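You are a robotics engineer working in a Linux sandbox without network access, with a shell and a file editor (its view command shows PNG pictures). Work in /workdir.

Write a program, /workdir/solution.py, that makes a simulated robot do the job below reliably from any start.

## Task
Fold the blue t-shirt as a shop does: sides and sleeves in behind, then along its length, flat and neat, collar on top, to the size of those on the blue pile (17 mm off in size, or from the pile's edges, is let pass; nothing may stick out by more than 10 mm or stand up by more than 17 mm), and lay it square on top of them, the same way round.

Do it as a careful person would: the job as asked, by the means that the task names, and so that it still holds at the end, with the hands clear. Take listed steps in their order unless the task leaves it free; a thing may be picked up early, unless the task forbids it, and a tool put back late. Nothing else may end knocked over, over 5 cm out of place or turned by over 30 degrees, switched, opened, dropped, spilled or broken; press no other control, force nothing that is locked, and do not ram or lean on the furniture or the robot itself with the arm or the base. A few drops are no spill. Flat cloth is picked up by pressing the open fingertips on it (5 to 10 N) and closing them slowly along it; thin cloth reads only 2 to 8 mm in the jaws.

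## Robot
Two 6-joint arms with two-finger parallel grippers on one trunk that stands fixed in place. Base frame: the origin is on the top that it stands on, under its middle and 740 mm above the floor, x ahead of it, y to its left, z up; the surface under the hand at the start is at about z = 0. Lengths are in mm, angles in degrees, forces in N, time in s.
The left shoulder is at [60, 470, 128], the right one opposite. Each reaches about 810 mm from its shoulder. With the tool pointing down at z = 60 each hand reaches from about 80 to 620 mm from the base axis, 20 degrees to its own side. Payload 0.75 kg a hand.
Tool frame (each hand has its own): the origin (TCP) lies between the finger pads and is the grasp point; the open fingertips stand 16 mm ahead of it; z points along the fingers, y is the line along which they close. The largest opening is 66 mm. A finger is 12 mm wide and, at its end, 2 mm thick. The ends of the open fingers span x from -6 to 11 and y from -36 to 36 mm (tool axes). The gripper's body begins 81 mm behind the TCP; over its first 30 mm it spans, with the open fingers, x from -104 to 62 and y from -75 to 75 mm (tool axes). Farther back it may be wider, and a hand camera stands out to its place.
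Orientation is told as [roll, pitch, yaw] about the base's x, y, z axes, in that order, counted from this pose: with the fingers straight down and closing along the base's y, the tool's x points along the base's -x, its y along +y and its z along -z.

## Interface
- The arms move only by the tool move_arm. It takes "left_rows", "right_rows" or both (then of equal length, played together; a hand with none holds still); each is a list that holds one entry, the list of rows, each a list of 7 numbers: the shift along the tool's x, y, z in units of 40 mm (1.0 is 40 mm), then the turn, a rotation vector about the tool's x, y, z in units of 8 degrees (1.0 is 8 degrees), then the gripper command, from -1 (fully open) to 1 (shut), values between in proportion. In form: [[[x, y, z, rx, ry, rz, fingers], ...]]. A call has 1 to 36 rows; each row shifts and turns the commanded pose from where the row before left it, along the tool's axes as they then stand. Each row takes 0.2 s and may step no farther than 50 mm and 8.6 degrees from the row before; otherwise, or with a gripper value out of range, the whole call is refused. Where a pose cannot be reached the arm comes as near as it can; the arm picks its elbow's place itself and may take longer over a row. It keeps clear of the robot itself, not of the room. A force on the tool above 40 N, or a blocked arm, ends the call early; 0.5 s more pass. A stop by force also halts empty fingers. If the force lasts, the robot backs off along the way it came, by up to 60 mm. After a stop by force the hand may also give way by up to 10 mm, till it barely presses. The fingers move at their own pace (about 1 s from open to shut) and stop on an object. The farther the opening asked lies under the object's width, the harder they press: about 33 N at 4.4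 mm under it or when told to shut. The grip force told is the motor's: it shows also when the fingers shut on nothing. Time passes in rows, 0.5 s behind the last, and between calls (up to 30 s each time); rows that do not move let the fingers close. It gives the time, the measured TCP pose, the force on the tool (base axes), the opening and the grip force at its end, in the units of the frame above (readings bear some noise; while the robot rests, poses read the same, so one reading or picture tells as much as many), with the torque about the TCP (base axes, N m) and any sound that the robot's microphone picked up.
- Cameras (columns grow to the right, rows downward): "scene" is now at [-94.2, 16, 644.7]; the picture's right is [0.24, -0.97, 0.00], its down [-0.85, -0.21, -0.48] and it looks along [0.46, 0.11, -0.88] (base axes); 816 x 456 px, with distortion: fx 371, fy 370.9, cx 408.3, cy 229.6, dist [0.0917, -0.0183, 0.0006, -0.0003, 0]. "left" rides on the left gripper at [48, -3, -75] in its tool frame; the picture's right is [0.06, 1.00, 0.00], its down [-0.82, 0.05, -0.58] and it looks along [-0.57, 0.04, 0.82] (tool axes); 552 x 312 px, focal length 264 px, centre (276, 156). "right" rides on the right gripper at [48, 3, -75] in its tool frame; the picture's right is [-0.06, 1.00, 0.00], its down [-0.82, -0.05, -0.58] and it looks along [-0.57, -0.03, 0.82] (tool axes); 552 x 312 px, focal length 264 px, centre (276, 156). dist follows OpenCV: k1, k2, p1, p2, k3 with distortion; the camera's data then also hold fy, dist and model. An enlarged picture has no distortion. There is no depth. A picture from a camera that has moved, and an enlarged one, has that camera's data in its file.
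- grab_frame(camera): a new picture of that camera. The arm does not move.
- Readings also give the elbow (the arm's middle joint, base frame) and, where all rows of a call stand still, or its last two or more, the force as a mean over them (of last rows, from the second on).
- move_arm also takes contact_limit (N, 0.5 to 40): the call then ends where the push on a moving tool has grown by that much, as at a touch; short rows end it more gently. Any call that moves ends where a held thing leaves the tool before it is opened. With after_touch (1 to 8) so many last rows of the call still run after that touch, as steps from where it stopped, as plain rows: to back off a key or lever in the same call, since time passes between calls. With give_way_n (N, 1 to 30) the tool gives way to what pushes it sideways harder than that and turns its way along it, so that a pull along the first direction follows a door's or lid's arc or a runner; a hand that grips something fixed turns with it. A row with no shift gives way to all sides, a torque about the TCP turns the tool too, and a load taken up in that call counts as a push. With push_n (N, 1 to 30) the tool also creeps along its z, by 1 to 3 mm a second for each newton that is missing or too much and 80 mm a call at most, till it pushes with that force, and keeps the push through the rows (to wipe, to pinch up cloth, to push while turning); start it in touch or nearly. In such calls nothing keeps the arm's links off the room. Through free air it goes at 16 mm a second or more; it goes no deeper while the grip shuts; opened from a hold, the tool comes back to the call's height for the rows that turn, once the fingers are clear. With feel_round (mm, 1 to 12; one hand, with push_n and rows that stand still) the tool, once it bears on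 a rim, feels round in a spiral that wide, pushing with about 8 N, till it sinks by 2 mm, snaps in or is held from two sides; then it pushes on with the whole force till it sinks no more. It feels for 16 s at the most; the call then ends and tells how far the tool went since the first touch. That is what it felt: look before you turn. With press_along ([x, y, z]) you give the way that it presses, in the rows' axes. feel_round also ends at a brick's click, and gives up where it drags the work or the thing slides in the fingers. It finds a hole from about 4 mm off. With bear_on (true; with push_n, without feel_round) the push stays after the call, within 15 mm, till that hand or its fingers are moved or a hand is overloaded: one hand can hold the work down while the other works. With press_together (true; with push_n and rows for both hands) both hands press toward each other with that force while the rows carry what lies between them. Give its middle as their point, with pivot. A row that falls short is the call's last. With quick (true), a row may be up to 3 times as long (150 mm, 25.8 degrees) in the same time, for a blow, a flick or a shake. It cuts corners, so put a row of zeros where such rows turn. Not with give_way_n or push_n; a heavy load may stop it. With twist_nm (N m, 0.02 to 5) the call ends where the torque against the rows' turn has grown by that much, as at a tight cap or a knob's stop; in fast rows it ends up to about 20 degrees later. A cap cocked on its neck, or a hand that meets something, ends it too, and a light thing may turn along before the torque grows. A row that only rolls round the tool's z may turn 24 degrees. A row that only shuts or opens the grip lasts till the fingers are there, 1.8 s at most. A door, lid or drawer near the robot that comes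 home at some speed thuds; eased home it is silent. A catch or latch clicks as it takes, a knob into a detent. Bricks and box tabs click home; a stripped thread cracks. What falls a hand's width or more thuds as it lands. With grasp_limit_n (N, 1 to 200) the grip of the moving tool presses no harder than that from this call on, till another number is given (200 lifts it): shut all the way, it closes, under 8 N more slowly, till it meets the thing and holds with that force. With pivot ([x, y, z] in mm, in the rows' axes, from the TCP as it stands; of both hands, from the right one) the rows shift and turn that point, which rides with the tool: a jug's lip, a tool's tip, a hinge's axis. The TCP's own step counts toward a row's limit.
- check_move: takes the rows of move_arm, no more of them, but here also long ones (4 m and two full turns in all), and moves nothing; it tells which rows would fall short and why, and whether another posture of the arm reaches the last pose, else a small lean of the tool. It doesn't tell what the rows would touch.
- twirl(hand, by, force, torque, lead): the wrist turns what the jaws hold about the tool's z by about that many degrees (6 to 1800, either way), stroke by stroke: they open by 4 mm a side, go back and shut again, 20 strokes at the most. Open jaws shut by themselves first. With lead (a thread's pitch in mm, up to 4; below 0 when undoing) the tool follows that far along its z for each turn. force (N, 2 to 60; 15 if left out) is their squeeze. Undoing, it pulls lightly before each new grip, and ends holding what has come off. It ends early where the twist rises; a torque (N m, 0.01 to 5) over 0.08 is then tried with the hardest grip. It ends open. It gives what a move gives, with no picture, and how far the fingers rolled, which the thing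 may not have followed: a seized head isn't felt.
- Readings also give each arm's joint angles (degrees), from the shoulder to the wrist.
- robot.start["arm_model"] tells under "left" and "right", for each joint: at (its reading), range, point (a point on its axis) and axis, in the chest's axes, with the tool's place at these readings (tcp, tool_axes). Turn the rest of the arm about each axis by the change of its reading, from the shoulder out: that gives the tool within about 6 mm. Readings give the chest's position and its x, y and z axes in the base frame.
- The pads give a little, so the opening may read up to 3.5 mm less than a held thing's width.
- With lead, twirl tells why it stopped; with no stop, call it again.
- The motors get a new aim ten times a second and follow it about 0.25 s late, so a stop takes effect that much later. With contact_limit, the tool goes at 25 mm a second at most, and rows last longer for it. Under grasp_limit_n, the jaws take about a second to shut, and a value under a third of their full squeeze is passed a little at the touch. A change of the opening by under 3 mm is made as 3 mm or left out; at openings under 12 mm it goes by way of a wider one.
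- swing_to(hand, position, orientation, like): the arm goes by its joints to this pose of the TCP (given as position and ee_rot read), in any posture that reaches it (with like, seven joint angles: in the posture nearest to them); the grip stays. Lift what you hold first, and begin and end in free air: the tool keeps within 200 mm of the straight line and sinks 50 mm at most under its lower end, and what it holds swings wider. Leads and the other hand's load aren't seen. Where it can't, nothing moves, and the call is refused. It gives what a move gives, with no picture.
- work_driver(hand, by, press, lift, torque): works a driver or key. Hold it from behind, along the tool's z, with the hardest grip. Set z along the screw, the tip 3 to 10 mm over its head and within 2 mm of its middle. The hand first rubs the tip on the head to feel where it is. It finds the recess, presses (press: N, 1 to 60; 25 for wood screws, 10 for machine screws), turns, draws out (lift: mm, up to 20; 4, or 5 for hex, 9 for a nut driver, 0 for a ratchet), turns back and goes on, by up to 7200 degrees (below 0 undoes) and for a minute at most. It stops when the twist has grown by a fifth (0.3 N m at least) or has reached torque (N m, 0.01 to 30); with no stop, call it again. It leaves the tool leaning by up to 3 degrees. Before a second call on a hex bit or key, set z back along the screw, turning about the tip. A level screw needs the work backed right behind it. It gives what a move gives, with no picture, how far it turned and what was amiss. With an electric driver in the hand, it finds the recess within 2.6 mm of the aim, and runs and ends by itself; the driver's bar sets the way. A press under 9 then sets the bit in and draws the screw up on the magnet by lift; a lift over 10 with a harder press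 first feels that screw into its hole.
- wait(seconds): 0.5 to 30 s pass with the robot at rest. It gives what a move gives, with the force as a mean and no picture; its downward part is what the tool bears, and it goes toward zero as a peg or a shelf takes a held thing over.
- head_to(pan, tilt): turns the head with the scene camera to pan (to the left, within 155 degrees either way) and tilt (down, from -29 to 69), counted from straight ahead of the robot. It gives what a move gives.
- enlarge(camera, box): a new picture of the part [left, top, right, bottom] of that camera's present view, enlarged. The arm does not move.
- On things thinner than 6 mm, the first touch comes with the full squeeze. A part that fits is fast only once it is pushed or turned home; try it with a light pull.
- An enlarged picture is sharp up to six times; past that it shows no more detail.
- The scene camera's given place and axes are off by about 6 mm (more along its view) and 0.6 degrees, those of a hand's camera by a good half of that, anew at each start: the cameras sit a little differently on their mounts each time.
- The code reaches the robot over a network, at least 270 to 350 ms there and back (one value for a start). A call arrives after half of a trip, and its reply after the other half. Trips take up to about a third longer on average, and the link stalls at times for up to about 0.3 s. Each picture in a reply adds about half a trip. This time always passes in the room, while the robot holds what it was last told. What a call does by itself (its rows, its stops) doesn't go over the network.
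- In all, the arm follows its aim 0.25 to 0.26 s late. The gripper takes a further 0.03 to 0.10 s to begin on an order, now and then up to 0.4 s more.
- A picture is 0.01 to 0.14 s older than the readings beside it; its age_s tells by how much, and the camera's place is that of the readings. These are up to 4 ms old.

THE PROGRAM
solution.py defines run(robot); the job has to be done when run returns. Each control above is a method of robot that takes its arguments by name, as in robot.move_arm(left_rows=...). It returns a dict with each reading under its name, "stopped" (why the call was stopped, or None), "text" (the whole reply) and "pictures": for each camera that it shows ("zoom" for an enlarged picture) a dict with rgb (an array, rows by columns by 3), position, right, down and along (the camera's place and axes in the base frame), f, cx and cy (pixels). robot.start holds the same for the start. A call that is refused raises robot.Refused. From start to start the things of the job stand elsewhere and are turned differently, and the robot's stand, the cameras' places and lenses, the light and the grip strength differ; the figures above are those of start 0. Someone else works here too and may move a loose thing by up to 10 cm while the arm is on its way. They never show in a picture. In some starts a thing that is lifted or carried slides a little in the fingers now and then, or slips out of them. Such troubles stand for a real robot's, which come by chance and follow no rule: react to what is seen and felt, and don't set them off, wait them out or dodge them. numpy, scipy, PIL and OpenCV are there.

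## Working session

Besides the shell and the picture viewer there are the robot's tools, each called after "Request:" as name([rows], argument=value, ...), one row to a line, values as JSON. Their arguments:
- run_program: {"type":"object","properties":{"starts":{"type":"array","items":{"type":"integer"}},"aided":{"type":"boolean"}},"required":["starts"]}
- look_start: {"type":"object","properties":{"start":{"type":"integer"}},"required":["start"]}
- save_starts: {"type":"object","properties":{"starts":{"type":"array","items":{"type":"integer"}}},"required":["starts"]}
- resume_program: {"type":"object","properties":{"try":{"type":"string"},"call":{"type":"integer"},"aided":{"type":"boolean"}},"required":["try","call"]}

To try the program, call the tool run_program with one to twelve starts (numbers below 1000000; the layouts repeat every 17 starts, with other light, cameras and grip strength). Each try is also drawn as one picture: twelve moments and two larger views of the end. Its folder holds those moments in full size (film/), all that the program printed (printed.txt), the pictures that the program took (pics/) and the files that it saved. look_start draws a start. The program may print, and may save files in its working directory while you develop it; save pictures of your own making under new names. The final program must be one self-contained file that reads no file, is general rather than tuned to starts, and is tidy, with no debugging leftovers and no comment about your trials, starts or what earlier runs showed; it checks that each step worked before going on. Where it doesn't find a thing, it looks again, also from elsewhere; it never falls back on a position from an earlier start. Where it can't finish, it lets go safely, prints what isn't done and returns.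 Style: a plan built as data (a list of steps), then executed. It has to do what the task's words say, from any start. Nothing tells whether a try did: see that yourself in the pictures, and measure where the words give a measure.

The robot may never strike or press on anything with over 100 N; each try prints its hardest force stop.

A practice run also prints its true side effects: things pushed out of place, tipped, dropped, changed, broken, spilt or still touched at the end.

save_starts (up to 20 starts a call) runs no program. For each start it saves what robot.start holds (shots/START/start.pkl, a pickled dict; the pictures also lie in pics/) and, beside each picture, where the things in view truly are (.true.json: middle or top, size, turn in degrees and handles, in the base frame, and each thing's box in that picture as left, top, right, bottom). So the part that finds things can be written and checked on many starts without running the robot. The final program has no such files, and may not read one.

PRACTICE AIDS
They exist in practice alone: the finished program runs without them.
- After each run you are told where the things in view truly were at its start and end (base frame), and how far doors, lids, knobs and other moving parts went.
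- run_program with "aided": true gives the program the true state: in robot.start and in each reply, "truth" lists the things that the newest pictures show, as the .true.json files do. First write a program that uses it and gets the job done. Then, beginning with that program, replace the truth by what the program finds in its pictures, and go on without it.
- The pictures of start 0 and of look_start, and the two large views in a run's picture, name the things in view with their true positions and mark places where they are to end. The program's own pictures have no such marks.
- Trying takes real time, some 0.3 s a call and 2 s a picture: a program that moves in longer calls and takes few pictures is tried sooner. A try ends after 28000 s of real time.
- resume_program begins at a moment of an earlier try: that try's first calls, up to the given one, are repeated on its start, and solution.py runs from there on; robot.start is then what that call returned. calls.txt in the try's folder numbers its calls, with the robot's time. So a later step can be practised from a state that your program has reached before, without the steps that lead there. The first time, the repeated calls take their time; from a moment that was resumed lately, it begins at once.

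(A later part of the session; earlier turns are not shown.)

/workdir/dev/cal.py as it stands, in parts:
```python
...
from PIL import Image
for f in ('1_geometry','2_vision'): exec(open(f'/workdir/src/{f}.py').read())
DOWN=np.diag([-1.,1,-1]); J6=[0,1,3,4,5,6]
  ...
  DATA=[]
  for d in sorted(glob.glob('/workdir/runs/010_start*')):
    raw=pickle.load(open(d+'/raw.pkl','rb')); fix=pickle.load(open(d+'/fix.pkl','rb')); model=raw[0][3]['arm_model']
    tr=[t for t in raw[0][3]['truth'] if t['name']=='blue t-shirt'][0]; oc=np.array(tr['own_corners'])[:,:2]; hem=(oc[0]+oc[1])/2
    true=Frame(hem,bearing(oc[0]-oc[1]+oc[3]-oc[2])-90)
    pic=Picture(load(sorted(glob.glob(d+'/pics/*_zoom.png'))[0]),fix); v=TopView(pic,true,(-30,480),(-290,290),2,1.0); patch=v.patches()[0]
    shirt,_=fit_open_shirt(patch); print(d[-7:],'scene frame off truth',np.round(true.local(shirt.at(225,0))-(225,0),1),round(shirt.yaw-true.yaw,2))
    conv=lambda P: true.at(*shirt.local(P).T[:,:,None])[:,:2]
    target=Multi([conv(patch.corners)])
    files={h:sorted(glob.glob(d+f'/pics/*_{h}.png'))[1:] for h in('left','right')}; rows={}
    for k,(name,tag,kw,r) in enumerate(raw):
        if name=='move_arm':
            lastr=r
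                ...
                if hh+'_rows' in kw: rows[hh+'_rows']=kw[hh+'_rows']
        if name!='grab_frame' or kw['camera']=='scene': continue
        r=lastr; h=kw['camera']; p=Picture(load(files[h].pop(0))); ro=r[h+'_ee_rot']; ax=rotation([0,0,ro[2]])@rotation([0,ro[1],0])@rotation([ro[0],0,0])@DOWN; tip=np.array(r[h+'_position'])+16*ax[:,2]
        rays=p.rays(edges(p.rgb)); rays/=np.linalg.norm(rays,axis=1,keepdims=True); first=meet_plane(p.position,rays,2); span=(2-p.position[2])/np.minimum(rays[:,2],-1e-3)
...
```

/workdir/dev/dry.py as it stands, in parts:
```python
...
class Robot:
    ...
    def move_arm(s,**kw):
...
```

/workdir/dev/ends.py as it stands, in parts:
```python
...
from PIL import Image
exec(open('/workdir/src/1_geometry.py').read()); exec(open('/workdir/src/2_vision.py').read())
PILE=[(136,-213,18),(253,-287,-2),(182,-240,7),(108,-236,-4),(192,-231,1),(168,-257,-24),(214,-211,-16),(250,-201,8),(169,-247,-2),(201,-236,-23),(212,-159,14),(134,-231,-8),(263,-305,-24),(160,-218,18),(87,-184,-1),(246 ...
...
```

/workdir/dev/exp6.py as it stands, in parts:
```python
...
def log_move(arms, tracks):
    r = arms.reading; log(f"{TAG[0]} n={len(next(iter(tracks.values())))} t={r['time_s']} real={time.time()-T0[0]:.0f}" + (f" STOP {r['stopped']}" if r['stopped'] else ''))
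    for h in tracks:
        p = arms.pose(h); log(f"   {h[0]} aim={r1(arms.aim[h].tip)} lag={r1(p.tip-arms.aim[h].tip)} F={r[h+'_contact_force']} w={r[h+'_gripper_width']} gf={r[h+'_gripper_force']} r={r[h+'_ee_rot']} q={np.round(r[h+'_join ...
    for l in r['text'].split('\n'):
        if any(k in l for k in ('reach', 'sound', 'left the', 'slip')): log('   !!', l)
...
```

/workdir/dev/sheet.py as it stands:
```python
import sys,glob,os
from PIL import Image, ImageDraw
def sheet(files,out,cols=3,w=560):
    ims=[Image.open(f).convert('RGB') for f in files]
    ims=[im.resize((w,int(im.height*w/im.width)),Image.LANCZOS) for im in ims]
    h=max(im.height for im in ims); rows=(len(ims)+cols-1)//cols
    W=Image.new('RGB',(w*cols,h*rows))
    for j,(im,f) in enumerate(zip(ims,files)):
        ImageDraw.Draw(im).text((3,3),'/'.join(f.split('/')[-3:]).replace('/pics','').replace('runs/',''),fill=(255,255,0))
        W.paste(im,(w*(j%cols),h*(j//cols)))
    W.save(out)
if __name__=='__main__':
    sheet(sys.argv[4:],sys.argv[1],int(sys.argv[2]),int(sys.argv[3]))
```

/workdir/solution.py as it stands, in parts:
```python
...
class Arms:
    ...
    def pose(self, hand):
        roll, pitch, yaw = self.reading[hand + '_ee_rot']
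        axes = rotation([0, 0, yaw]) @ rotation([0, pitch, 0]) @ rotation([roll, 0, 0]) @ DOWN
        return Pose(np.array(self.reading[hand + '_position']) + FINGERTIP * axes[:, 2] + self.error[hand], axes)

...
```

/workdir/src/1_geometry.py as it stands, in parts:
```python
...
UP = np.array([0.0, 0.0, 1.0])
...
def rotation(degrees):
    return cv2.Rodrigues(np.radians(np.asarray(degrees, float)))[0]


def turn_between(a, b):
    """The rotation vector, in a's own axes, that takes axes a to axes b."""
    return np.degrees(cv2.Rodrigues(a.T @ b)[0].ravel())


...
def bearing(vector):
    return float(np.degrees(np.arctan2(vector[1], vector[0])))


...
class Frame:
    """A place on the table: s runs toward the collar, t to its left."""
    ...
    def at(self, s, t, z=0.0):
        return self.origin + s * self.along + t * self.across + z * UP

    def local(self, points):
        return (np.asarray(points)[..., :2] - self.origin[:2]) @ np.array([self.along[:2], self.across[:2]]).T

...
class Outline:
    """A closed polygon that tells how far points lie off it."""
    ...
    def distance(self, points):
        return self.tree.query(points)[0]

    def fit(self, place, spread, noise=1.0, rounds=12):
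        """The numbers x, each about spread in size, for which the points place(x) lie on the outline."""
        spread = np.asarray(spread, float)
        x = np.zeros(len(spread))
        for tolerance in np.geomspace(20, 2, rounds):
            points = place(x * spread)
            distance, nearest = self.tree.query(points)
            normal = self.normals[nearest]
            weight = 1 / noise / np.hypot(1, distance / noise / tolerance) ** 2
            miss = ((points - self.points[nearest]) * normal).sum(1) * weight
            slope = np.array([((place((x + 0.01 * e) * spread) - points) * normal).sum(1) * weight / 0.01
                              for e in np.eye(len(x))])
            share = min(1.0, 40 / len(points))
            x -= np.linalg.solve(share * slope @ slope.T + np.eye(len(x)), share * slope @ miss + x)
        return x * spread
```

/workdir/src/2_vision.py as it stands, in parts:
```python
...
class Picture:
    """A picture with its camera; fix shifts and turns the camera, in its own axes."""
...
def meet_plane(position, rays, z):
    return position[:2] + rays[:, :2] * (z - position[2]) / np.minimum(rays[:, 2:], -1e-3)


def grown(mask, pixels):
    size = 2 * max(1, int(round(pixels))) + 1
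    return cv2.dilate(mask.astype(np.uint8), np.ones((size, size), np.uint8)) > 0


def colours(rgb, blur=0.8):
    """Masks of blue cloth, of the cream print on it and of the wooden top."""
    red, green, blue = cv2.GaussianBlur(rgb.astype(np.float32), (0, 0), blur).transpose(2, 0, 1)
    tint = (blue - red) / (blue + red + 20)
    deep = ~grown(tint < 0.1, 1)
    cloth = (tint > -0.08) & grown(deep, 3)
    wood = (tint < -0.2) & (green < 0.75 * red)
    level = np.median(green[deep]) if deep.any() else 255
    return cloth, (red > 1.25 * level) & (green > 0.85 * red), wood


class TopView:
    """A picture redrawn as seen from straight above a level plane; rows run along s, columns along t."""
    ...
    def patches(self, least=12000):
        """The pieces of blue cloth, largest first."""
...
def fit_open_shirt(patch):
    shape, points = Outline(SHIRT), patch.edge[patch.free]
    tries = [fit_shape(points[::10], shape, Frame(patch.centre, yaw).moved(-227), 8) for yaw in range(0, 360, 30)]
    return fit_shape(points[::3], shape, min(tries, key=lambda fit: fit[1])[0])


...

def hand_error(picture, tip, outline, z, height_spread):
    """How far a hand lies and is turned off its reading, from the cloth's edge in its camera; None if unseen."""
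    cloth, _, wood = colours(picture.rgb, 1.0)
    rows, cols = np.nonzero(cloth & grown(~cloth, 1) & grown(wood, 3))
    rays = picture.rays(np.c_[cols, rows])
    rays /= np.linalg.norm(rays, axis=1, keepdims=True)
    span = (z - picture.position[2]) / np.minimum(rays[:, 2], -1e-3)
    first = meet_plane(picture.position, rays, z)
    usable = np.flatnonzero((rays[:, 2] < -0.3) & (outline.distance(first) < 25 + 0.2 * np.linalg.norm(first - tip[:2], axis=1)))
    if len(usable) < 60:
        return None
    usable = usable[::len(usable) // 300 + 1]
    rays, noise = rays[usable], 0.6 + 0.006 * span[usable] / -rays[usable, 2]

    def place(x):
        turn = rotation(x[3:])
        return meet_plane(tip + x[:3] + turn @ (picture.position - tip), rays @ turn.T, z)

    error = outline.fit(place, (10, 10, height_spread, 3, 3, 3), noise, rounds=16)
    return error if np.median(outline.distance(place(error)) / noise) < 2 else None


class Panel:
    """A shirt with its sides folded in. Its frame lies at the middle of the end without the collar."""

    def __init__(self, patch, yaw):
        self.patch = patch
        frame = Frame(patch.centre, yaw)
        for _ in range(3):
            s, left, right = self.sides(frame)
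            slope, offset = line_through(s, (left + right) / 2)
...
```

```bash
cd /workdir && grep -E "^(pose|park)" runs/010_start0*/log.txt | sed -n '1,6p;$p'; grep -E "^[a-z]" runs/009_start0*/log.txt | cut -c1-70 | awk 'NR%2==0' | head -50; python dev/sheet.py /tmp/t.png 4 400 $(ls runs/010_start0*/pics/*_right.png | sed -n 2,17p)
```

```text
park n=13 t=4.8 real=5
pose n=6 t=8.6 real=12
pose n=6 t=11.2 real=15
pose n=7 t=14.0 real=19
pose n=6 t=16.6 real=22
pose n=8 t=19.5 real=26
park n=11 t=109.8 real=137
shirt [67.0, 140.3, 0.0] 7.08472356139211 2.2360505367831824 1.1542101
turn n=13 t=10.2 real=13
hover n=2 t=14.5 real=18
near n=2 t=19.4 real=42
press n=9 t=23.0 real=79
close n=3 t=27.9 real=136
story ['l3.6/20 r3.3/21']
hang n=16 t=34.6 real=231
arrive n=1 t=37.0 real=251
arrive n=1 t=40.8 real=284
arrive n=1 t=44.9 real=332
up n=3 t=47.9 real=363
strip: o=[126.8, 100.0] yaw=-3.1 L=441 w0=184 w1=192 out=3 skew=-10
hover n=2 t=57.2 real=375
near n=2 t=61.8 real=391
press n=4 t=66.1 real=449
firm n=1 t=76.1 real=644
held {'left': [207.3, 40.9], 'right': [208.6, -40.0]} fold 206.0873491
lift n=10 t=79.9 real=706
carry n=8 t=84.3 real=761
arrive n=1 t=86.6 real=792
arrive n=2 t=92.5 real=893
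edge [106.2, -2.1]
up n=3 t=97.0 real=986
over n=8 t=104.0 real=1006
hover n=1 t=106.8 real=1010
press n=9 t=111.3 real=1037
press n=4 t=114.6 real=1079
firm n=1 t=118.7 real=1133
pull n=3 t=120.6 real=1158
pull n=6 t=123.0 real=1183
pull n=6 t=125.0 real=1202
up n=3 t=128.6 real=1227
time 131.1 real 1232
```

View /tmp/t.png

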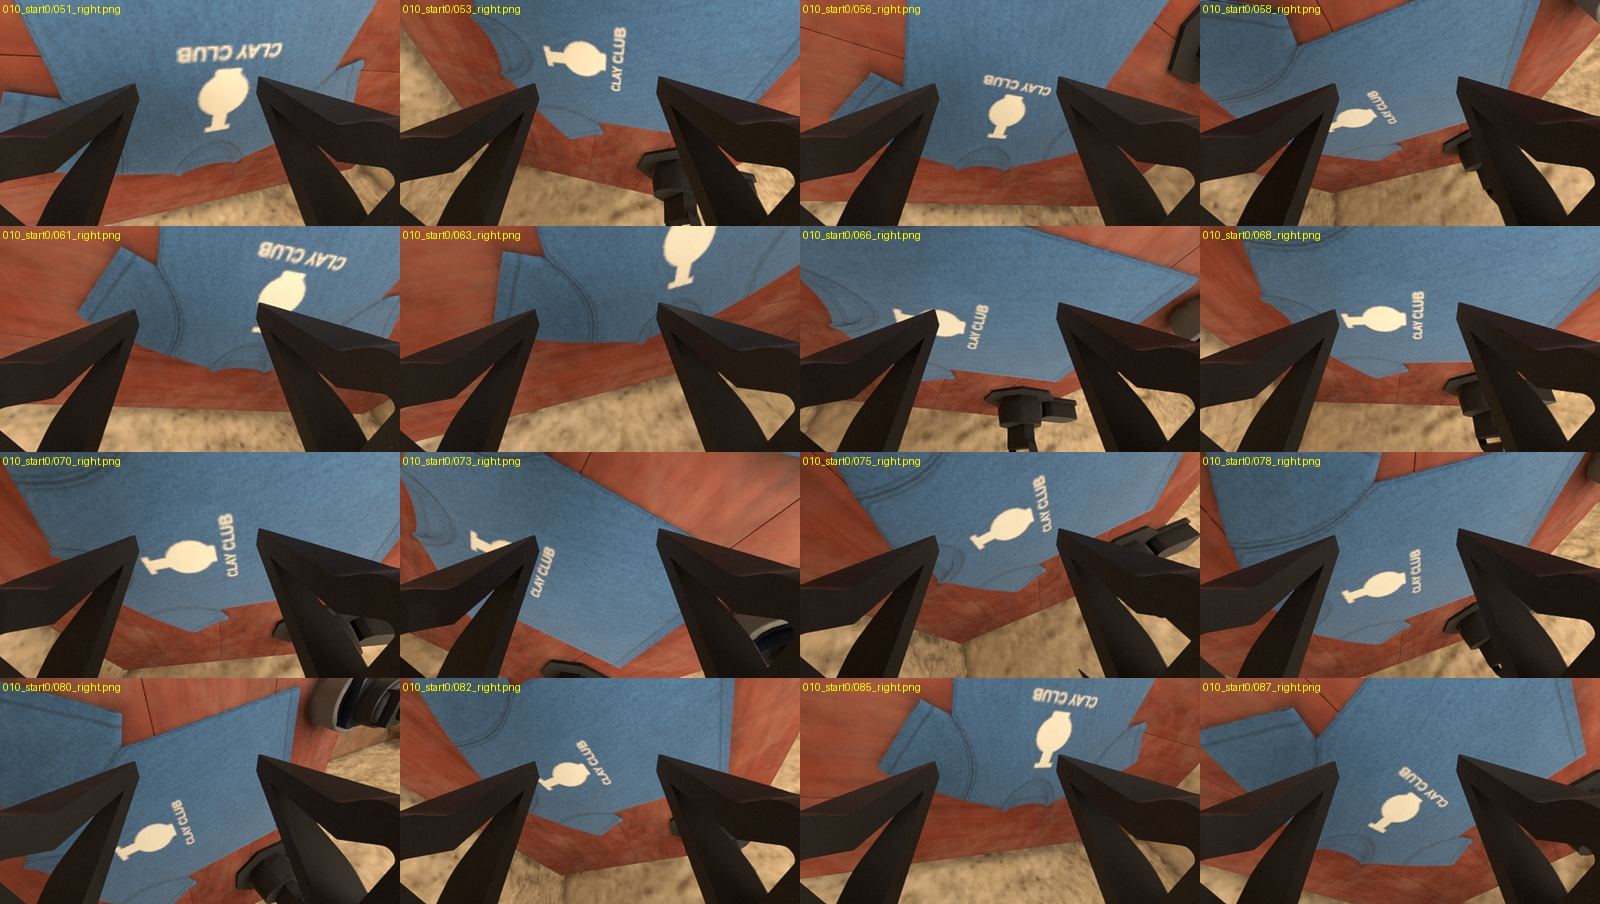

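```bash
cd /workdir && cp -r src dev/src_v6 && python - <<'E'
s=open('src/1_geometry.py').read()
s=s.replace('''    def fit(self, place, spread, noise=1.0, rounds=12):
        """The numbers x, each about spread in size, for which the points place(x) lie on the outline."""''','''    def fit(self, place, spread, noise=1.0, rounds=12, worth=40):
        """The numbers x, each about spread in size, for which the points place(x) lie on the outline.

        All the points together count as much as worth independent ones."""''')
s=s.replace("min(1.0, 40 / len(points))","min(1.0, worth / len(points))")
s=s.replace('''def turn_between(a, b):''','''def about(axis, degrees):
    return rotation(np.eye(3)['xyz'.index(axis)] * degrees)


def turn_between(a, b):''')
open('src/1_geometry.py','w').write(s)
E
cat > src/3_arms.py <<'E'

# ---------------------------------------------------------------- arms

HANDS = ('left', 'right')
SIDE = {'left': 1, 'right': -1}
DOWN = np.diag([-1.0, 1.0, -1.0])
FINGERTIP, WRIST_TO_TIP, UPPER_ARM, FOREARM = 16.0, 215.7, 305.9, 300.0
SHOULDER = {hand: np.array([60.0, 470.0 * SIDE[hand], 128.0]) for hand in HANDS}

Pose = namedtuple('Pose', 'tip axes')


def pointing(yaw, lean=0.0, sway=0.0):
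    """Tool axes: fingers down, closing across yaw, leant to point along yaw, swayed to point to its left."""
    return about('z', yaw) @ about('x', sway) @ about('y', -lean) @ DOWN


def between(a, b, share):
    return Pose(a.tip + share * (b.tip - a.tip), a.axes @ rotation(share * turn_between(a.axes, b.axes)))


def raised(pose, height):
    return Pose(pose.tip + height * UP, pose.axes)


def tool_directions():
    a, b = (grid.ravel() for grid in np.meshgrid(*[np.arange(-100, 100.1, 2.5)] * 2))
    tilt = np.hypot(a, b)
    scale = np.sin(np.radians(tilt)) / np.maximum(tilt, 1e-9)
    return np.c_[a * scale, b * scale, -np.cos(np.radians(tilt))][tilt <= 100]


DIRECTIONS = tool_directions()


def arm_angles(wrist):
    """For wrists, counted from the shoulder: the arm's bearing, and the upper arm's and forearm's angles from upright."""
    x, y, z = wrist.T
    span = np.clip(np.linalg.norm(wrist, axis=-1), 60, 605)
    upper = np.arctan2(np.hypot(x, y), z) - np.arccos((UPPER_ARM ** 2 + span ** 2 - FOREARM ** 2) / (2 * UPPER_ARM * span))
    lower = upper + np.pi - np.arccos((UPPER_ARM ** 2 + FOREARM ** 2 - span ** 2) / (2 * UPPER_ARM * FOREARM))
    return np.arctan2(y, x), upper, lower


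class Arm:
    """The geometry of one arm; offsets tells how far its joints truly stand off their readings."""

    def __init__(self, hand, offsets=np.zeros(6)):
        self.side, self.shoulder, self.offsets = SIDE[hand], SHOULDER[hand], offsets

    def joints(self, pose):
        swing, upper, lower = np.degrees(arm_angles(pose.tip - WRIST_TO_TIP * pose.axes[:, 2] - self.shoulder))
        wrist = (about('z', swing) @ about('y', lower)).T @ pose.axes
        roll, twist = bearing(wrist[:, 2]), bearing(wrist[2] * (-1, 1, 1))
        return np.array([swing, upper, lower - upper, roll, np.degrees(np.arccos(np.clip(wrist[2, 2], -1, 1))), twist])

    def forward(self, joints):
        swing, upper, elbow, roll, bend, twist = joints
        first = about('z', swing) @ about('y', upper)
        second = first @ about('y', elbow)
        axes = second @ about('z', roll) @ about('y', bend) @ about('z', twist)
        return Pose(self.shoulder + UPPER_ARM * first[:, 2] + FOREARM * second[:, 2] + WRIST_TO_TIP * axes[:, 2], axes)

    def bent(self, pose, by):
        joints = self.joints(pose)
        before, after = self.forward(joints), self.forward(joints + by)
        return Pose(pose.tip + after.tip - before.tip, after.axes)

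    def truly(self, read):
        return self.bent(read, self.offsets)

    def as_read(self, pose):
        return self.bent(pose, -self.offsets)

    def slack(self, tip, directions):
        """Room to spare, in mm, with the tool along each direction; below 0 the arm cannot get there."""
        wrist = tip - directions * WRIST_TO_TIP - self.shoulder
        out, stretch = np.hypot(wrist[:, 0], wrist[:, 1]), np.linalg.norm(wrist, axis=1)
        swing, upper, lower = arm_angles(wrist)
        forward = np.cos(swing) * directions[:, 0] + np.sin(swing) * directions[:, 1]
        bend = np.degrees(np.arccos(np.clip(np.sin(lower) * forward + np.cos(lower) * directions[:, 2], -1, 1)))
        droop = np.degrees(np.arctan2(forward, directions[:, 2]) % (2 * np.pi) - lower)
        swing, upper = np.degrees(swing) - self.offsets[0], np.degrees(upper) - self.offsets[1]
        return np.min([595 - stretch, stretch - 170, out - 120, 3 * (120 - bend), 2 * (droop - 10), 5 * (79 - upper),
                       np.radians(74.5 + self.side * swing) * out], axis=0)

    def reaches(self, pose):
        return self.slack(pose.tip, pose.axes[None, :, 2])[0] >= 0

    def within_reach(self, pose):
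        """The pose, leant no more than the arm needs to get there."""
        if self.reaches(pose):
            return pose
        direction = pose.axes[:, 2]
        best = DIRECTIONS[np.argmax(DIRECTIONS @ direction + 0.2 * np.minimum(self.slack(pose.tip, DIRECTIONS), 0))]
        axis = np.cross(direction, best)
        sine = max(np.linalg.norm(axis), 1e-9)
        return Pose(pose.tip, rotation(axis / sine * np.degrees(np.arctan2(sine, direction @ best))) @ pose.axes)

    def pinch_pose(self, spot, yaw, lean):
        """A reachable pose near the wanted yaw and lean in which both fingertips touch down beside the spot."""
        options = [(turn, tilt) for turn in range(-45, 46, 3) for tilt in range(-36, 49, 3)]
        axes = np.array([pointing(yaw + turn, tilt) for turn, tilt in options])
        room = np.min([self.slack(spot + z * UP, axes[:, :, 2]) for z in (-12, 45)], axis=0) - 6
        cost = np.array([2 * abs(turn) + abs(tilt - lean) for turn, tilt in options]) - 20 * np.minimum(room, 0)
        best = np.argmin(cost)
        return Pose(spot - (2.5 + 5 * np.tanh(options[best][1] / 10)) * axes[best][:, 0], axes[best])


Sighting = namedtuple('Sighting', 'hand joints camera rays noise')


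def sighting(hand, read, picture, outline, z):
    """The rays from a hand's camera to the cloth's edge near the outline, in the tool's axes; None if it shows little."""
    rays = picture.rays(cloth_edge(picture.rgb))
    rays /= np.linalg.norm(rays, axis=1, keepdims=True)
    rays = rays[rays[:, 2] < -0.4]
    span = (z - picture.position[2]) / rays[:, 2]
    near = np.flatnonzero(outline.distance(meet_plane(picture.position, rays, z)) < 25 + 0.12 * span)
    if len(near) < 80:
        return None
    near = near[::len(near) // 150 + 1]
    return Sighting(hand, Arm(hand).joints(read), (picture.position - read.tip) @ read.axes, rays[near] @ read.axes,
                    0.5 + 0.003 * span[near] / -rays[near, 2])


def calibrate(sightings, outline, z):
    """Both arms with their joints' offsets, the frame in which the outline truly lies, and the share of rays that fit."""
    first = {'left': 3, 'right': 15}
    arm_spread = [1.5, 1, 1, 3, 2.5, 3] + [2.2] * 3 + [0.2] * 3

    def place(x):
        points = []
        for seen in sightings:
            offsets, mount = x[first[seen.hand]:][:12].reshape(2, 6)
            tip, axes = Arm(seen.hand).forward(seen.joints + offsets)
            points.append(meet_plane(tip + axes @ (seen.camera + mount[:3]), seen.rays @ (axes @ rotation(mount[3:])).T, z))
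        return Frame(x[:2], x[2]).local(np.vstack(points))

    noise = np.concatenate([seen.noise for seen in sightings])
    x = outline.fit(place, [8, 8, 0.6] + 2 * arm_spread, noise, rounds=24, worth=15 * len(sightings))
    arms = {hand: Arm(hand, x[first[hand]:][:6]) for hand in HANDS}
    return arms, Frame(x[:2], x[2]), float(np.mean(outline.distance(place(x)) < 2.5 * noise))
E
python - <<'E'
s=open('/workdir/src/2_vision.py').read()
a=s.index('def hand_error'); b=s.index('class Panel')
s=s[:a]+'''def cloth_edge(rgb):
    """The places in a picture, finer than a pixel, where blue cloth meets the wooden top."""
    cloth, _, wood = colours(rgb, 1.0)
    level, near = blueness(smooth(rgb, 1.0)) + 0.03, (grown(wood, 3) & grown(cloth, 2))[:-1, :-1]
    found = []
    for step, beside in (((0, 1), level[1:, :-1]), ((1, 0), level[:-1, 1:])):
        rows, cols = np.nonzero(near & (level[:-1, :-1] * beside < 0))
        share = level[rows, cols] / (level[rows, cols] - beside[rows, cols])
        found.append(np.c_[cols, rows] + np.outer(share, step))
    return np.vstack(found)


'''+s[b:]
s=s.replace('''def colours(rgb, blur=0.8):
    """Masks of blue cloth, of the cream print on it and of the wooden top."""
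    red, green, blue = cv2.GaussianBlur(rgb.astype(np.float32), (0, 0), blur).transpose(2, 0, 1)
    tint = (blue - red) / (blue + red + 20)
''','''def smooth(rgb, blur):
    return cv2.GaussianBlur(rgb.astype(np.float32), (0, 0), blur)


def blueness(rgb):
    return (rgb[..., 2] - rgb[..., 0]) / (rgb[..., 2] + rgb[..., 0] + 20)


def colours(rgb, blur=0.8):
    """Masks of blue cloth, of the cream print on it and of the wooden top."""
    rgb = smooth(rgb, blur)
    red, green, tint = rgb[..., 0], rgb[..., 1], blueness(rgb)
''')
open('/workdir/src/2_vision.py','w').write(s)
E
cat > dev/cal3.py <<'E'
import sys,glob,json,pickle,os,time,numpy as np,cv2
from PIL import Image
for f in ('1_geometry','2_vision','3_arms'): exec(open(f'/workdir/src/{f}.py').read())
np.set_printoptions(precision=1,suppress=True,linewidth=200)
def load(f):
    d=json.load(open(f[:-4]+'.json')); d['rgb']=np.array(Image.open(f).convert('RGB')); return d
TASK={'left':[Pose(np.array([500,30,0.]),pointing(0)),Pose(np.array([330,270,180.]),pointing(0)),Pose(np.array([100,-170,60.]),pointing(-100,55))],'right':[Pose(np.array([130,30,0.]),pointing(180,15)),Pose(np.array([150,200,180.]),pointing(150,45)),Pose(np.array([100,-290,60.]),pointing(90,30,20))]}
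for d in sorted(glob.glob('/workdir/runs/010_start*')):
    raw=pickle.load(open(d+'/raw.pkl','rb')); fix=pickle.load(open(d+'/fix.pkl','rb'))
    tr=[t for t in raw[0][3]['truth'] if t['name']=='blue t-shirt'][0]; oc=np.array(tr['own_corners'])[:,:2]; hem=(oc[0]+oc[1])/2
    true=Frame(hem,bearing(oc[0]-oc[1]+oc[3]-oc[2])-90)
    pic=Picture(load(sorted(glob.glob(d+'/pics/*_zoom.png'))[0]),fix); v=TopView(pic,true,(-30,480),(-290,290),2,1.0); patch=v.patches()[0]
    shirt,_=fit_open_shirt(patch); out=Outline(patch.corners); S={'left':[],'right':[]}
    files={h:sorted(glob.glob(d+f'/pics/*_{h}.png'))[1:] for h in HANDS}
    for name,tag,kw,r in raw:
        if name=='move_arm': last=r
        if name!='grab_frame' or kw['camera']=='scene': continue
        h=kw['camera']; p=Picture(load(files[h].pop(0))); ro=last[h+'_ee_rot']; ax=about('z',ro[2])@about('y',ro[1])@about('x',ro[0])@DOWN
        s=sighting(h,Pose(np.array(last[h+'_position'])+16*ax[:,2],ax),p,out,2)
        if s: S[h].append(s)
    res=[]
    for sl in (slice(None),slice(0,8),slice(8,16)):
        t0=time.time(); arms,F,ok=calibrate(S['left'][sl]+S['right'][sl],out,2)
        # where a reading lands, in the scene frame
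        res.append(np.array([np.r_[F.local(q.tip),q.tip[2]] for h in HANDS for q in map(arms[h].truly,TASK[h])]))
        print(d[-7:],'off truth',true.local(F.at(*shirt.at(225,0)[:2]))-(225,0),round(ok,2),round(time.time()-t0,1),arms['left'].offsets,arms['right'].offsets,np.linalg.norm(res[-1]-res[0],axis=1))
E
python dev/cal3.py
```

```text
_start0 off truth [-5.9  2.3] 0.92 3.2 [-1.9  0.2 -0.2  5.4  1.9  3. ] [ 0.  -0.3  0.2 -0.7  2.6 -1.4] [0. 0. 0. 0. 0. 0.]
_start0 off truth [-5.6  2.1] 0.89 1.6 [-1.8 -0.2  0.1  5.4  1.8  3.1] [ 0.1 -0.5  0.4 -0.9  2.5 -1.4] [2.9 1.6 2.9 0.9 0.9 1.5]
_start0 off truth [-4.9  2.3] 0.95 1.2 [-1.9  0.4 -0.3  5.5  1.9  3. ] [-0.  -0.4  0.4 -0.7  2.4 -1.4] [1.  0.6 1.2 0.4 0.4 0.8]
start10 off truth [3.6 0.1] 0.97 2.1 [-1.1  0.5 -0.5  3.  -1.2  3.3] [-0.9  0.2 -0.2  1.6  0.8 -2.3] [0. 0. 0. 0. 0. 0.]
start10 off truth [5.8 0.6] 0.95 1.1 [-0.9  0.4 -0.3  3.2 -1.4  3.6] [-1.1  0.3 -0.5  1.6  0.8 -2.2] [1.3 1.4 2.2 1.2 1.6 1.9]
start10 off truth [2.8 0.2] 0.99 1.2 [-1.1  0.3 -0.4  2.9 -1.2  3.2] [-0.8  0.   0.   1.6  0.6 -2.4] [1.7 0.4 1.8 0.6 0.9 1.5]
start14 off truth [-7.  4.] 0.92 2.4 [-1.2 -0.   0.1  3.9  2.  -0.2] [-0.1 -0.3  0.1  0.5  1.4 -1.2] [0. 0. 0. 0. 0. 0.]
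start14 off truth [-6.8  3.2] 0.92 1.1 [-1.1 -0.2  0.2  3.9  1.9  0.1] [-0.1 -0.2 -0.1  0.4  1.7 -1.1] [1.9 1.5 1.8 0.3 0.4 0.7]
start14 off truth [-6.6  4. ] 0.92 1.1 [-1.4  0.1 -0.5  4.   2.6 -0.4] [-0.2 -0.4  0.3  0.6  1.2 -1.2] [3.  3.  5.8 0.3 0.3 0.7]
_start4 off truth [5.7 1.6] 0.96 2.6 [ 0.1  0.3 -0.5  1.4 -0.5  3. ] [-1.2 -0.2 -0.1  3.7 -1.8  0.3] [0. 0. 0. 0. 0. 0.]
_start4 off truth [6.4 3. ] 0.95 1.3 [ 0.2  0.5 -0.5  1.4 -0.6  2.9] [-1.1 -0.2 -0.1  3.6 -1.9  0.4] [2.2 1.7 2.7 1.4 1.4 1.6]
_start4 off truth [5.6 1.4] 0.96 1.2 [ 0.1  0.2 -0.3  1.3 -0.7  3. ] [-1.3 -0.3 -0.1  3.8 -1.7  0.2] [0.2 0.8 1.3 0.9 1.1 0.5]
_start5 off truth [-0.7  0.4] 0.94 2.3 [ 1.7 -0.4  0.1 -3.3  0.7 -0.6] [ 1.6  0.2 -0.2 -3.9 -0.8 -1.2] [0. 0. 0. 0. 0. 0.]
_start5 off truth [0.9 0.4] 0.92 1.2 [ 1.9 -0.4 -0.1 -3.4  0.8 -0.6] [ 1.6  0.4 -0.3 -3.9 -1.  -1.3] [0.8 0.9 1.5 2.2 2.1 2.1]
_start5 off truth [-1.2  0.4] 0.96 1.2 [ 1.5 -0.3  0.2 -3.3  0.7 -0.6] [ 1.6 -0.  -0.  -3.8 -0.8 -1.1] [1.  0.7 1.2 1.6 1.6 1. ]
_start9 off truth [-0.3  2.5] 0.93 3.0 [ 1.2 -0.2  0.  -2.   1.6 -4.4] [ 0.2 -0.3  0.2  0.5 -1.1  0.6] [0. 0. 0. 0. 0. 0.]
_start9 off truth [-0.3  2.2] 0.95 1.3 [ 1.1 -0.4  0.2 -1.9  1.5 -4.3] [ 0.2 -0.2  0.1  0.5 -1.   0.5] [0.3 0.8 1.  0.5 0.3 0.8]
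_start9 off truth [0.7 4.3] 0.93 1.2 [ 1.3 -0.2 -0.1 -2.   1.7 -4.3] [ 0.2 -0.2  0.1  0.6 -1.2  0.7] [0.7 1.4 2.7 1.5 2.  2.1]
```

```bash
cd /workdir && cat >> src/3_arms.py <<'E'


class Arms:
    """Moves the fingertips of both hands through true poses."""

    def __init__(self, robot):
        self.robot, self.reading = robot, robot.start
        self.gap = {hand: self.opening(hand) for hand in HANDS}
        self.use({hand: Arm(hand) for hand in HANDS})

    def use(self, arms):
        self.arm, self.aim = arms, {}
        self.take_stock(HANDS)

    def read(self, hand):
        roll, pitch, yaw = self.reading[hand + '_ee_rot']
        axes = about('z', yaw) @ about('y', pitch) @ about('x', roll) @ DOWN
        return Pose(np.array(self.reading[hand + '_position']) + FINGERTIP * axes[:, 2], axes)

    def pose(self, hand):
        return self.arm[hand].truly(self.read(hand))

    def opening(self, hand):
        return self.reading[hand + '_gripper_width']

    def take_stock(self, hands):
        """Counts the next moves from where the hands have come to rest."""
        for hand in hands:
            self.aim[hand] = self.pose(hand)

    def play(self, tracks, **how):
        """Runs equally long lists of (pose, gap), a row for each."""
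        count = len(next(iter(tracks.values())))
        for first in range(0, count, 36):
            rows = {hand + '_rows': [[self.row(hand, *item) for item in track[first:first + 36]]]
                    for hand, track in tracks.items()}
            self.reading = self.robot.move_arm(**rows, **how)
            log_move(self, tracks)  # DEV
            if self.reading['stopped'] or 'out of reach' in self.reading['text']:
                self.take_stock(tracks)
                return False
        return True

    def row(self, hand, pose, gap):
        last, new = self.arm[hand].as_read(self.aim[hand]), self.arm[hand].as_read(pose)
        shift = last.axes.T @ (new.tip - last.tip - FINGERTIP * (new.axes[:, 2] - last.axes[:, 2]))
        self.aim[hand], self.gap[hand] = pose, gap
        return [*map(float, shift / 40), *map(float, turn_between(last.axes, new.axes) / 8), float(np.clip(1 - gap / 33, -1, 1))]

    def travel(self, paths, step=30.0, gap=None):
        """Takes the hands together through equally long lists of poses, leaning the tools where they must."""
        keys = {hand: [self.aim[hand]] for hand in paths}
        for hand, path in paths.items():
            for a, b in zip([self.aim[hand]] + path, path):
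                keys[hand] += [self.arm[hand].within_reach(between(a, b, share)) for share in (0.25, 0.5, 0.75, 1.0)]
        effort = np.max([[max(np.linalg.norm(b.tip - a.tip) / step, np.linalg.norm(turn_between(a.axes, b.axes)) / 7.5, 1e-4)
                          for a, b in zip(path, path[1:])] for path in keys.values()], axis=0)
        clock = np.r_[0, np.cumsum(effort)]
        marks = np.interp(np.linspace(0, clock[-1], int(np.ceil(clock[-1])) + 1)[1:], clock, np.arange(len(clock)))
        starts = np.minimum(marks.astype(int), len(effort) - 1)
        return self.play({hand: [(between(path[i], path[i + 1], mark - i), self.gap[hand] if gap is None else gap)
                                 for i, mark in zip(starts, marks)] for hand, path in keys.items()})

    def arrive(self, goals, within=2.5, tries=3):
        """Makes up for what the soft joints left short of the goals."""
        for _ in range(tries):
            self.take_stock(goals)
            off = {hand: [goal] for hand, goal in goals.items() if np.linalg.norm(goal.tip - self.aim[hand].tip) > within}
            if not off:
                return True
            self.travel(off, 15)
        self.take_stock(goals)
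        return False

    def shift(self, shifts, step=30.0, gap=None):
        return self.travel({hand: [Pose(self.aim[hand].tip + by, self.aim[hand].axes)] for hand, by in shifts.items()}, step, gap)
E
sed -n 1,200p dev/dry.py; cat dev/ends.py; grep -E -A2 "^(lay1|lay2|hang|lift|carry|lay) " runs/009_start4*/log.txt | cut -c1-110
```

```text
"""kinematic dry run of solution.py with painted pictures: rows are checked and followed exactly"""
import sys,os,pickle,json,numpy as np,importlib.util,cv2,traceback
os.chdir('/tmp')
sp=importlib.util.spec_from_file_location('sol','/workdir/solution.py'); S=importlib.util.module_from_spec(sp); sp.loader.exec_module(S)
from scipy.spatial.transform import Rotation as Rot
R0=np.diag([-1.,1,-1]); SH={'left':np.array([60,470,128.]),'right':np.array([60,-470,128.])}
PILE=[(136,-213,18),(253,-287,-2),(182,-240,7),(108,-236,-4),(192,-231,1),(168,-257,-24),(214,-211,-16),(250,-201,8),(169,-247,-2),(201,-236,-23),(212,-159,14),(134,-231,-8),(263,-305,-24),(160,-218,18),(90,-190,0),(246,-283,27),(72,-223,18)]
def ik(h,C,R):
    w=C-R[:,2]*199.7-SH[h]; r=np.hypot(w[0],w[1]); d=np.hypot(r,w[2]); a1=np.degrees(np.arctan2(w[1],w[0])); dd=min(d,605.8)
    up=np.degrees(np.arctan2(r,w[2])-np.arccos((305.9**2+dd*dd-9e4)/(2*305.9*dd))); bend=180-np.degrees(np.arccos((305.9**2+9e4-dd*dd)/(2*305.9*300)))
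    F=Rot.from_euler('ZY',[a1,up+bend],degrees=True).as_matrix(); a5,a6,a7=Rot.from_matrix(F.T@R).as_euler('ZYZ',degrees=True)
    return np.array([a1,up-11.3,bend+11.3,a5,a6,a7,d])
def rect(L,W): return np.array([(0,W/2),(L-12,W/2),(L,50),(L-12,0),(L,-50),(L-12,-W/2),(0,-W/2)])
class Robot:
    class Refused(Exception): pass
    def __init__(s,i):
        s.start=pickle.load(open(f'/workdir/shots/{i}/start.pkl','rb')); tr=json.load(open(f'/workdir/shots/{i}/pics/000_scene.true.json'))['things']
        sh=[t for t in tr if t['name']=='blue t-shirt'][0]; oc=np.array(sh['own_corners'])[:,:2]; hem=(oc[0]+oc[1])/2
        s.shirt=(S.Frame(hem,S.bearing(np.array(sh['neck'][:2])-hem)),S.SHIRT,277); s.pile=(S.Frame(PILE[i][:2],PILE[i][2]).moved(-112),rect(224,181),60)
        s.C={h:np.array(s.start[h+'_position']) for h in SH}; s.R={h:Rot.from_euler('xyz',s.start[h+'_ee_rot'],degrees=True).as_matrix()@R0 for h in SH}; s.w={h:66 for h in SH}; s.t=0; s.q={}; s.stage=0
        s.cam=dict(position=[-94.,16,645],right=[0,-1,0],down=[-np.sin(np.radians(64)),0,-np.cos(np.radians(64))],along=[np.cos(np.radians(64)),0,-np.sin(np.radians(64))],f=371.,cx=408.,cy=228.)
    def paint(s,cam,size):
        u,v=np.meshgrid(np.arange(size[0]),np.arange(size[1])); d=((u-cam['cx'])/cam['f'])[...,None]*np.array(cam['right'])+((v-cam['cy'])/cam['f'])[...,None]*np.array(cam['down'])+np.array(cam['along'])
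        im=np.zeros((size[1],size[0],3),np.uint8); im[:]=(150,75,55)
        for (fr,poly,pc),z in ((s.pile,32),(s.shirt,[2,4,50,50][min(s.stage,3)])):
            tex=np.zeros((700,700),np.uint8); cv2.fillPoly(tex,[np.int32(poly+(100,350))],1); cv2.circle(tex,(100+pc+10,350),30,2,-1); cv2.rectangle(tex,(100+pc+30,340),(100+pc+70,360),2,-1); cv2.rectangle(tex,(100+pc-58,290),(100+pc-44,410),2,-1)
            p=np.array(cam['position']); P=p+d*((z-p[2])/np.minimum(d[...,2:],-1e-3)); m=cv2.remap(tex,(fr.local(P)+(100,350)).astype('f4'),None,cv2.INTER_NEAREST)
            im[m==1]=(55,95,130); im[m==2]=(215,205,170)
        return dict(cam,rgb=im)
    def grab_frame(s,camera):
        r=s.reply()
        if camera=='scene': r['pictures']={'scene':s.paint(s.cam,(816,456))}; return r
        R=s.R[camera]; cam=dict(position=s.C[camera]+R@[48,0,-75],right=R@[0,1,0],down=R@[-.82,0,-.572],along=R@[-.572,0,.82],f=264.,cx=276.,cy=156.)
        r['pictures']={camera:s.paint(cam,(552,312))}; return r
    def enlarge(s,camera,box):
        k=min(816/(box[2]-box[0]),453/(box[3]-box[1])); r=s.reply()
        cam=dict(s.cam,f=371*k,cx=408+(408-(box[0]+box[2])/2)*k,cy=226+(228-(box[1]+box[3])/2)*k); r['pictures']={'zoom':s.paint(cam,(816,453))}; return r
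    def reply(s):
        r=dict(s.start); r['text']=''; r['time_s']=round(s.t,1); r['stopped']=None
        for h in SH:
            r[h+'_position']=s.C[h].round(1).tolist(); r[h+'_ee_rot']=Rot.from_matrix(s.R[h]@R0).as_euler('xyz',degrees=True).round(1).tolist(); r[h+'_gripper_width']=max(s.w[h],[3.5,6,9,9][min(s.stage,3)])
            r[h+'_contact_force']=[0,0,14 if (s.C[h]+16*s.R[h][:,2])[2]<6 else 3]; r[h+'_joint angles']=ik(h,s.C[h],s.R[h]).round().tolist()
        return r
    def move_arm(s,**kw):
        was=s.w['left']
        for h in SH:
            for n,row in enumerate(kw.get(h+'_rows',[[]])[0]):
                assert np.linalg.norm(row[:3])*40<=50.01 and np.linalg.norm(row[3:6])*8<=8.6,(h,row)
                s.C[h]=s.C[h]+s.R[h]@row[:3]*40; s.R[h]=s.R[h]@Rot.from_rotvec(np.array(row[3:6])*8,degrees=True).as_matrix(); s.w[h]=33*(1-row[6])
                q=ik(h,s.C[h],s.R[h])
                if q[6]>604 or q[1]>70 or q[4]>125 or q[4]<8 or abs(q[5])>173 or (h in s.q and abs(q-s.q[h])[3:6].max()>40): print('   DRY WARN',getattr(S,'TAG',''),h,n,s.C[h].round(),q.round())
                s.q[h]=q
        if was<1 and s.w['left']>1:
            s.stage+=1; L,R=s.C['left'],s.C['right']
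            if s.stage==1: s.shirt=(S.Frame(R,S.bearing(L-R)).moved(-16,87),rect(443,183),277)
            else: s.shirt=(S.Frame((L+R)/2,S.bearing(L-R)-90).moved(-32),rect(231,183),62) if s.stage==2 else s.shirt
        s.t+=.85+.2*max(len(kw.get(h+'_rows',[[]])[0]) for h in SH); return s.reply()
    def __getattr__(s,n): return lambda **kw: s.reply()
for i in sys.argv[1:]:
    print('=====',i)
    try: S.run(Robot(int(i)))
    except Exception: traceback.print_exc(limit=-3)
"""ends.py run idx starts... : top views in the pile's frame; idx = index of zoom picture"""
import sys,glob,json,pickle,numpy as np,cv2,importlib.util,os
from PIL import Image
exec(open('/workdir/src/1_geometry.py').read()); exec(open('/workdir/src/2_vision.py').read())
PILE=[(136,-213,18),(253,-287,-2),(182,-240,7),(108,-236,-4),(192,-231,1),(168,-257,-24),(214,-211,-16),(250,-201,8),(169,-247,-2),(201,-236,-23),(212,-159,14),(134,-231,-8),(263,-305,-24),(160,-218,18),(87,-184,-1),(246,-283,27),(72,-223,18)]
def load(f):
    d=json.load(open(f[:-4]+'.json')); d['rgb']=np.array(Image.open(f).convert('RGB')); fx=os.path.dirname(f)+'/../fix.pkl'
    return Picture(d,pickle.load(open(fx,'rb')) if os.path.exists(fx) else np.zeros(6))
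if __name__=='__main__':
    run,idx=sys.argv[1:3]; ims=[]; cols=int(os.environ.get('COLS',6)); c=float(os.environ.get('CELL',1.05)); far=int(os.environ.get('FAR',230))
    for s in sys.argv[3:]:
        fs=sorted(glob.glob(f'/workdir/runs/{run}_start{s}/pics/*_zoom.png')); P=PILE[int(s)%17]
        for i in idx.split(','):
            if not -len(fs)<=int(i)<len(fs): continue
            v=TopView(load(fs[int(i)]),Frame(P[:2],P[2]),(-165,far),(-160,160),float(os.environ.get('Z',50)),c); im=v.rgb.copy()
            px=lambda s_,t_:(int((t_+160)/c),int((s_+165)/c))
            cv2.rectangle(im,px(-114.5,-94.5),px(114.5,94.5),(255,255,0),1); im=im[::-1,::-1].copy()
            cv2.putText(im,f'{s}:{i}',(4,16),0,.55,(255,255,255),2); ims.append(im)
    while len(ims)%cols: ims.append(ims[0]*0)
    Image.fromarray(np.vstack([np.hstack(ims[i:i+cols]) for i in range(0,len(ims),cols)])).save('/tmp/t.png')
hang n=15 t=38.5 real=241
   l aim=[524.7, 17.0, 372.0] lag=[-0.5, -4.8, -18.2] F=[1.8, -1.8, 0.7] w=2.9 gf=28.8 r=[-48.6, -36.5, 16.9] 
   r aim=[142.1, 1.0, 372.0] lag=[1.9, 7.2, -15.0] F=[6.7, 13.2, 7.9] w=2.9 gf=29.2 r=[-11.8, -32.2, 158.8] q=
--
lay1 n=9 t=43.7 real=284
   l aim=[524.7, 193.0, 180.0] lag=[0.3, 4.1, 12.8] F=[-14.0, 7.2, -6.8] w=2.9 gf=28.8 r=[-6.3, -3.5, 0.8] q=[
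   r aim=[142.1, 177.0, 180.0] lag=[-2.4, -1.1, 8.5] F=[-5.7, -15.6, -4.1] w=2.9 gf=28.9 r=[-21.4, -35.8, 161.
--
lay2 n=11 t=49.2 real=340
   l aim=[524.7, 5.0, 12.0] lag=[2.0, 2.2, 0.4] F=[-13.5, 14.8, 1.3] w=2.9 gf=29.5 r=[-17.3, -14.3, 2.2] q=[46
   r aim=[142.1, 5.0, 12.0] lag=[-2.7, 0.2, -4.4] F=[4.7, 9.9, -0.3] w=2.9 gf=29.5 r=[1.0, -27.2, 158.3] q=[67
--
lift n=10 t=82.4 real=658
   l aim=[333.9, 142.5, 277.1] lag=[-1.1, -0.4, -10.7] F=[0.8, -1.1, -5.8] w=6.4 gf=23.0 r=[-1.3, -39.4, -90.5
   r aim=[331.7, 45.0, 277.1] lag=[-0.8, -1.9, 1.1] F=[-7.2, -10.1, -6.4] w=5.8 gf=25.2 r=[-0.2, -30.2, 89.1] 
--
carry n=11 t=87.1 real=715
   l aim=[327.9, -162.5, 269.1] lag=[-0.3, 3.5, 9.1] F=[-8.7, 17.9, -7.3] w=6.4 gf=22.6 r=[5.5, -57.5, -91.2] 
   r aim=[330.3, -260.0, 269.1] lag=[0.1, 2.7, -0.6] F=[7.2, 4.3, 2.8] w=5.8 gf=25.2 r=[0.2, -20.4, 90.9] q=[2
--
lay n=16 t=94.2 real=817
   l aim=[114.9, -167.9, 56.0] lag=[8.2, 1.6, -1.1] F=[-1.7, 12.4, 4.6] w=6.4 gf=23.3 r=[-25.4, -47.7, -87.6] 
   r aim=[117.4, -265.4, 56.0] lag=[1.9, -1.2, 1.9] F=[3.2, 0.5, 4.4] w=5.8 gf=25.9 r=[1.0, -18.1, 91.9] q=[70
```

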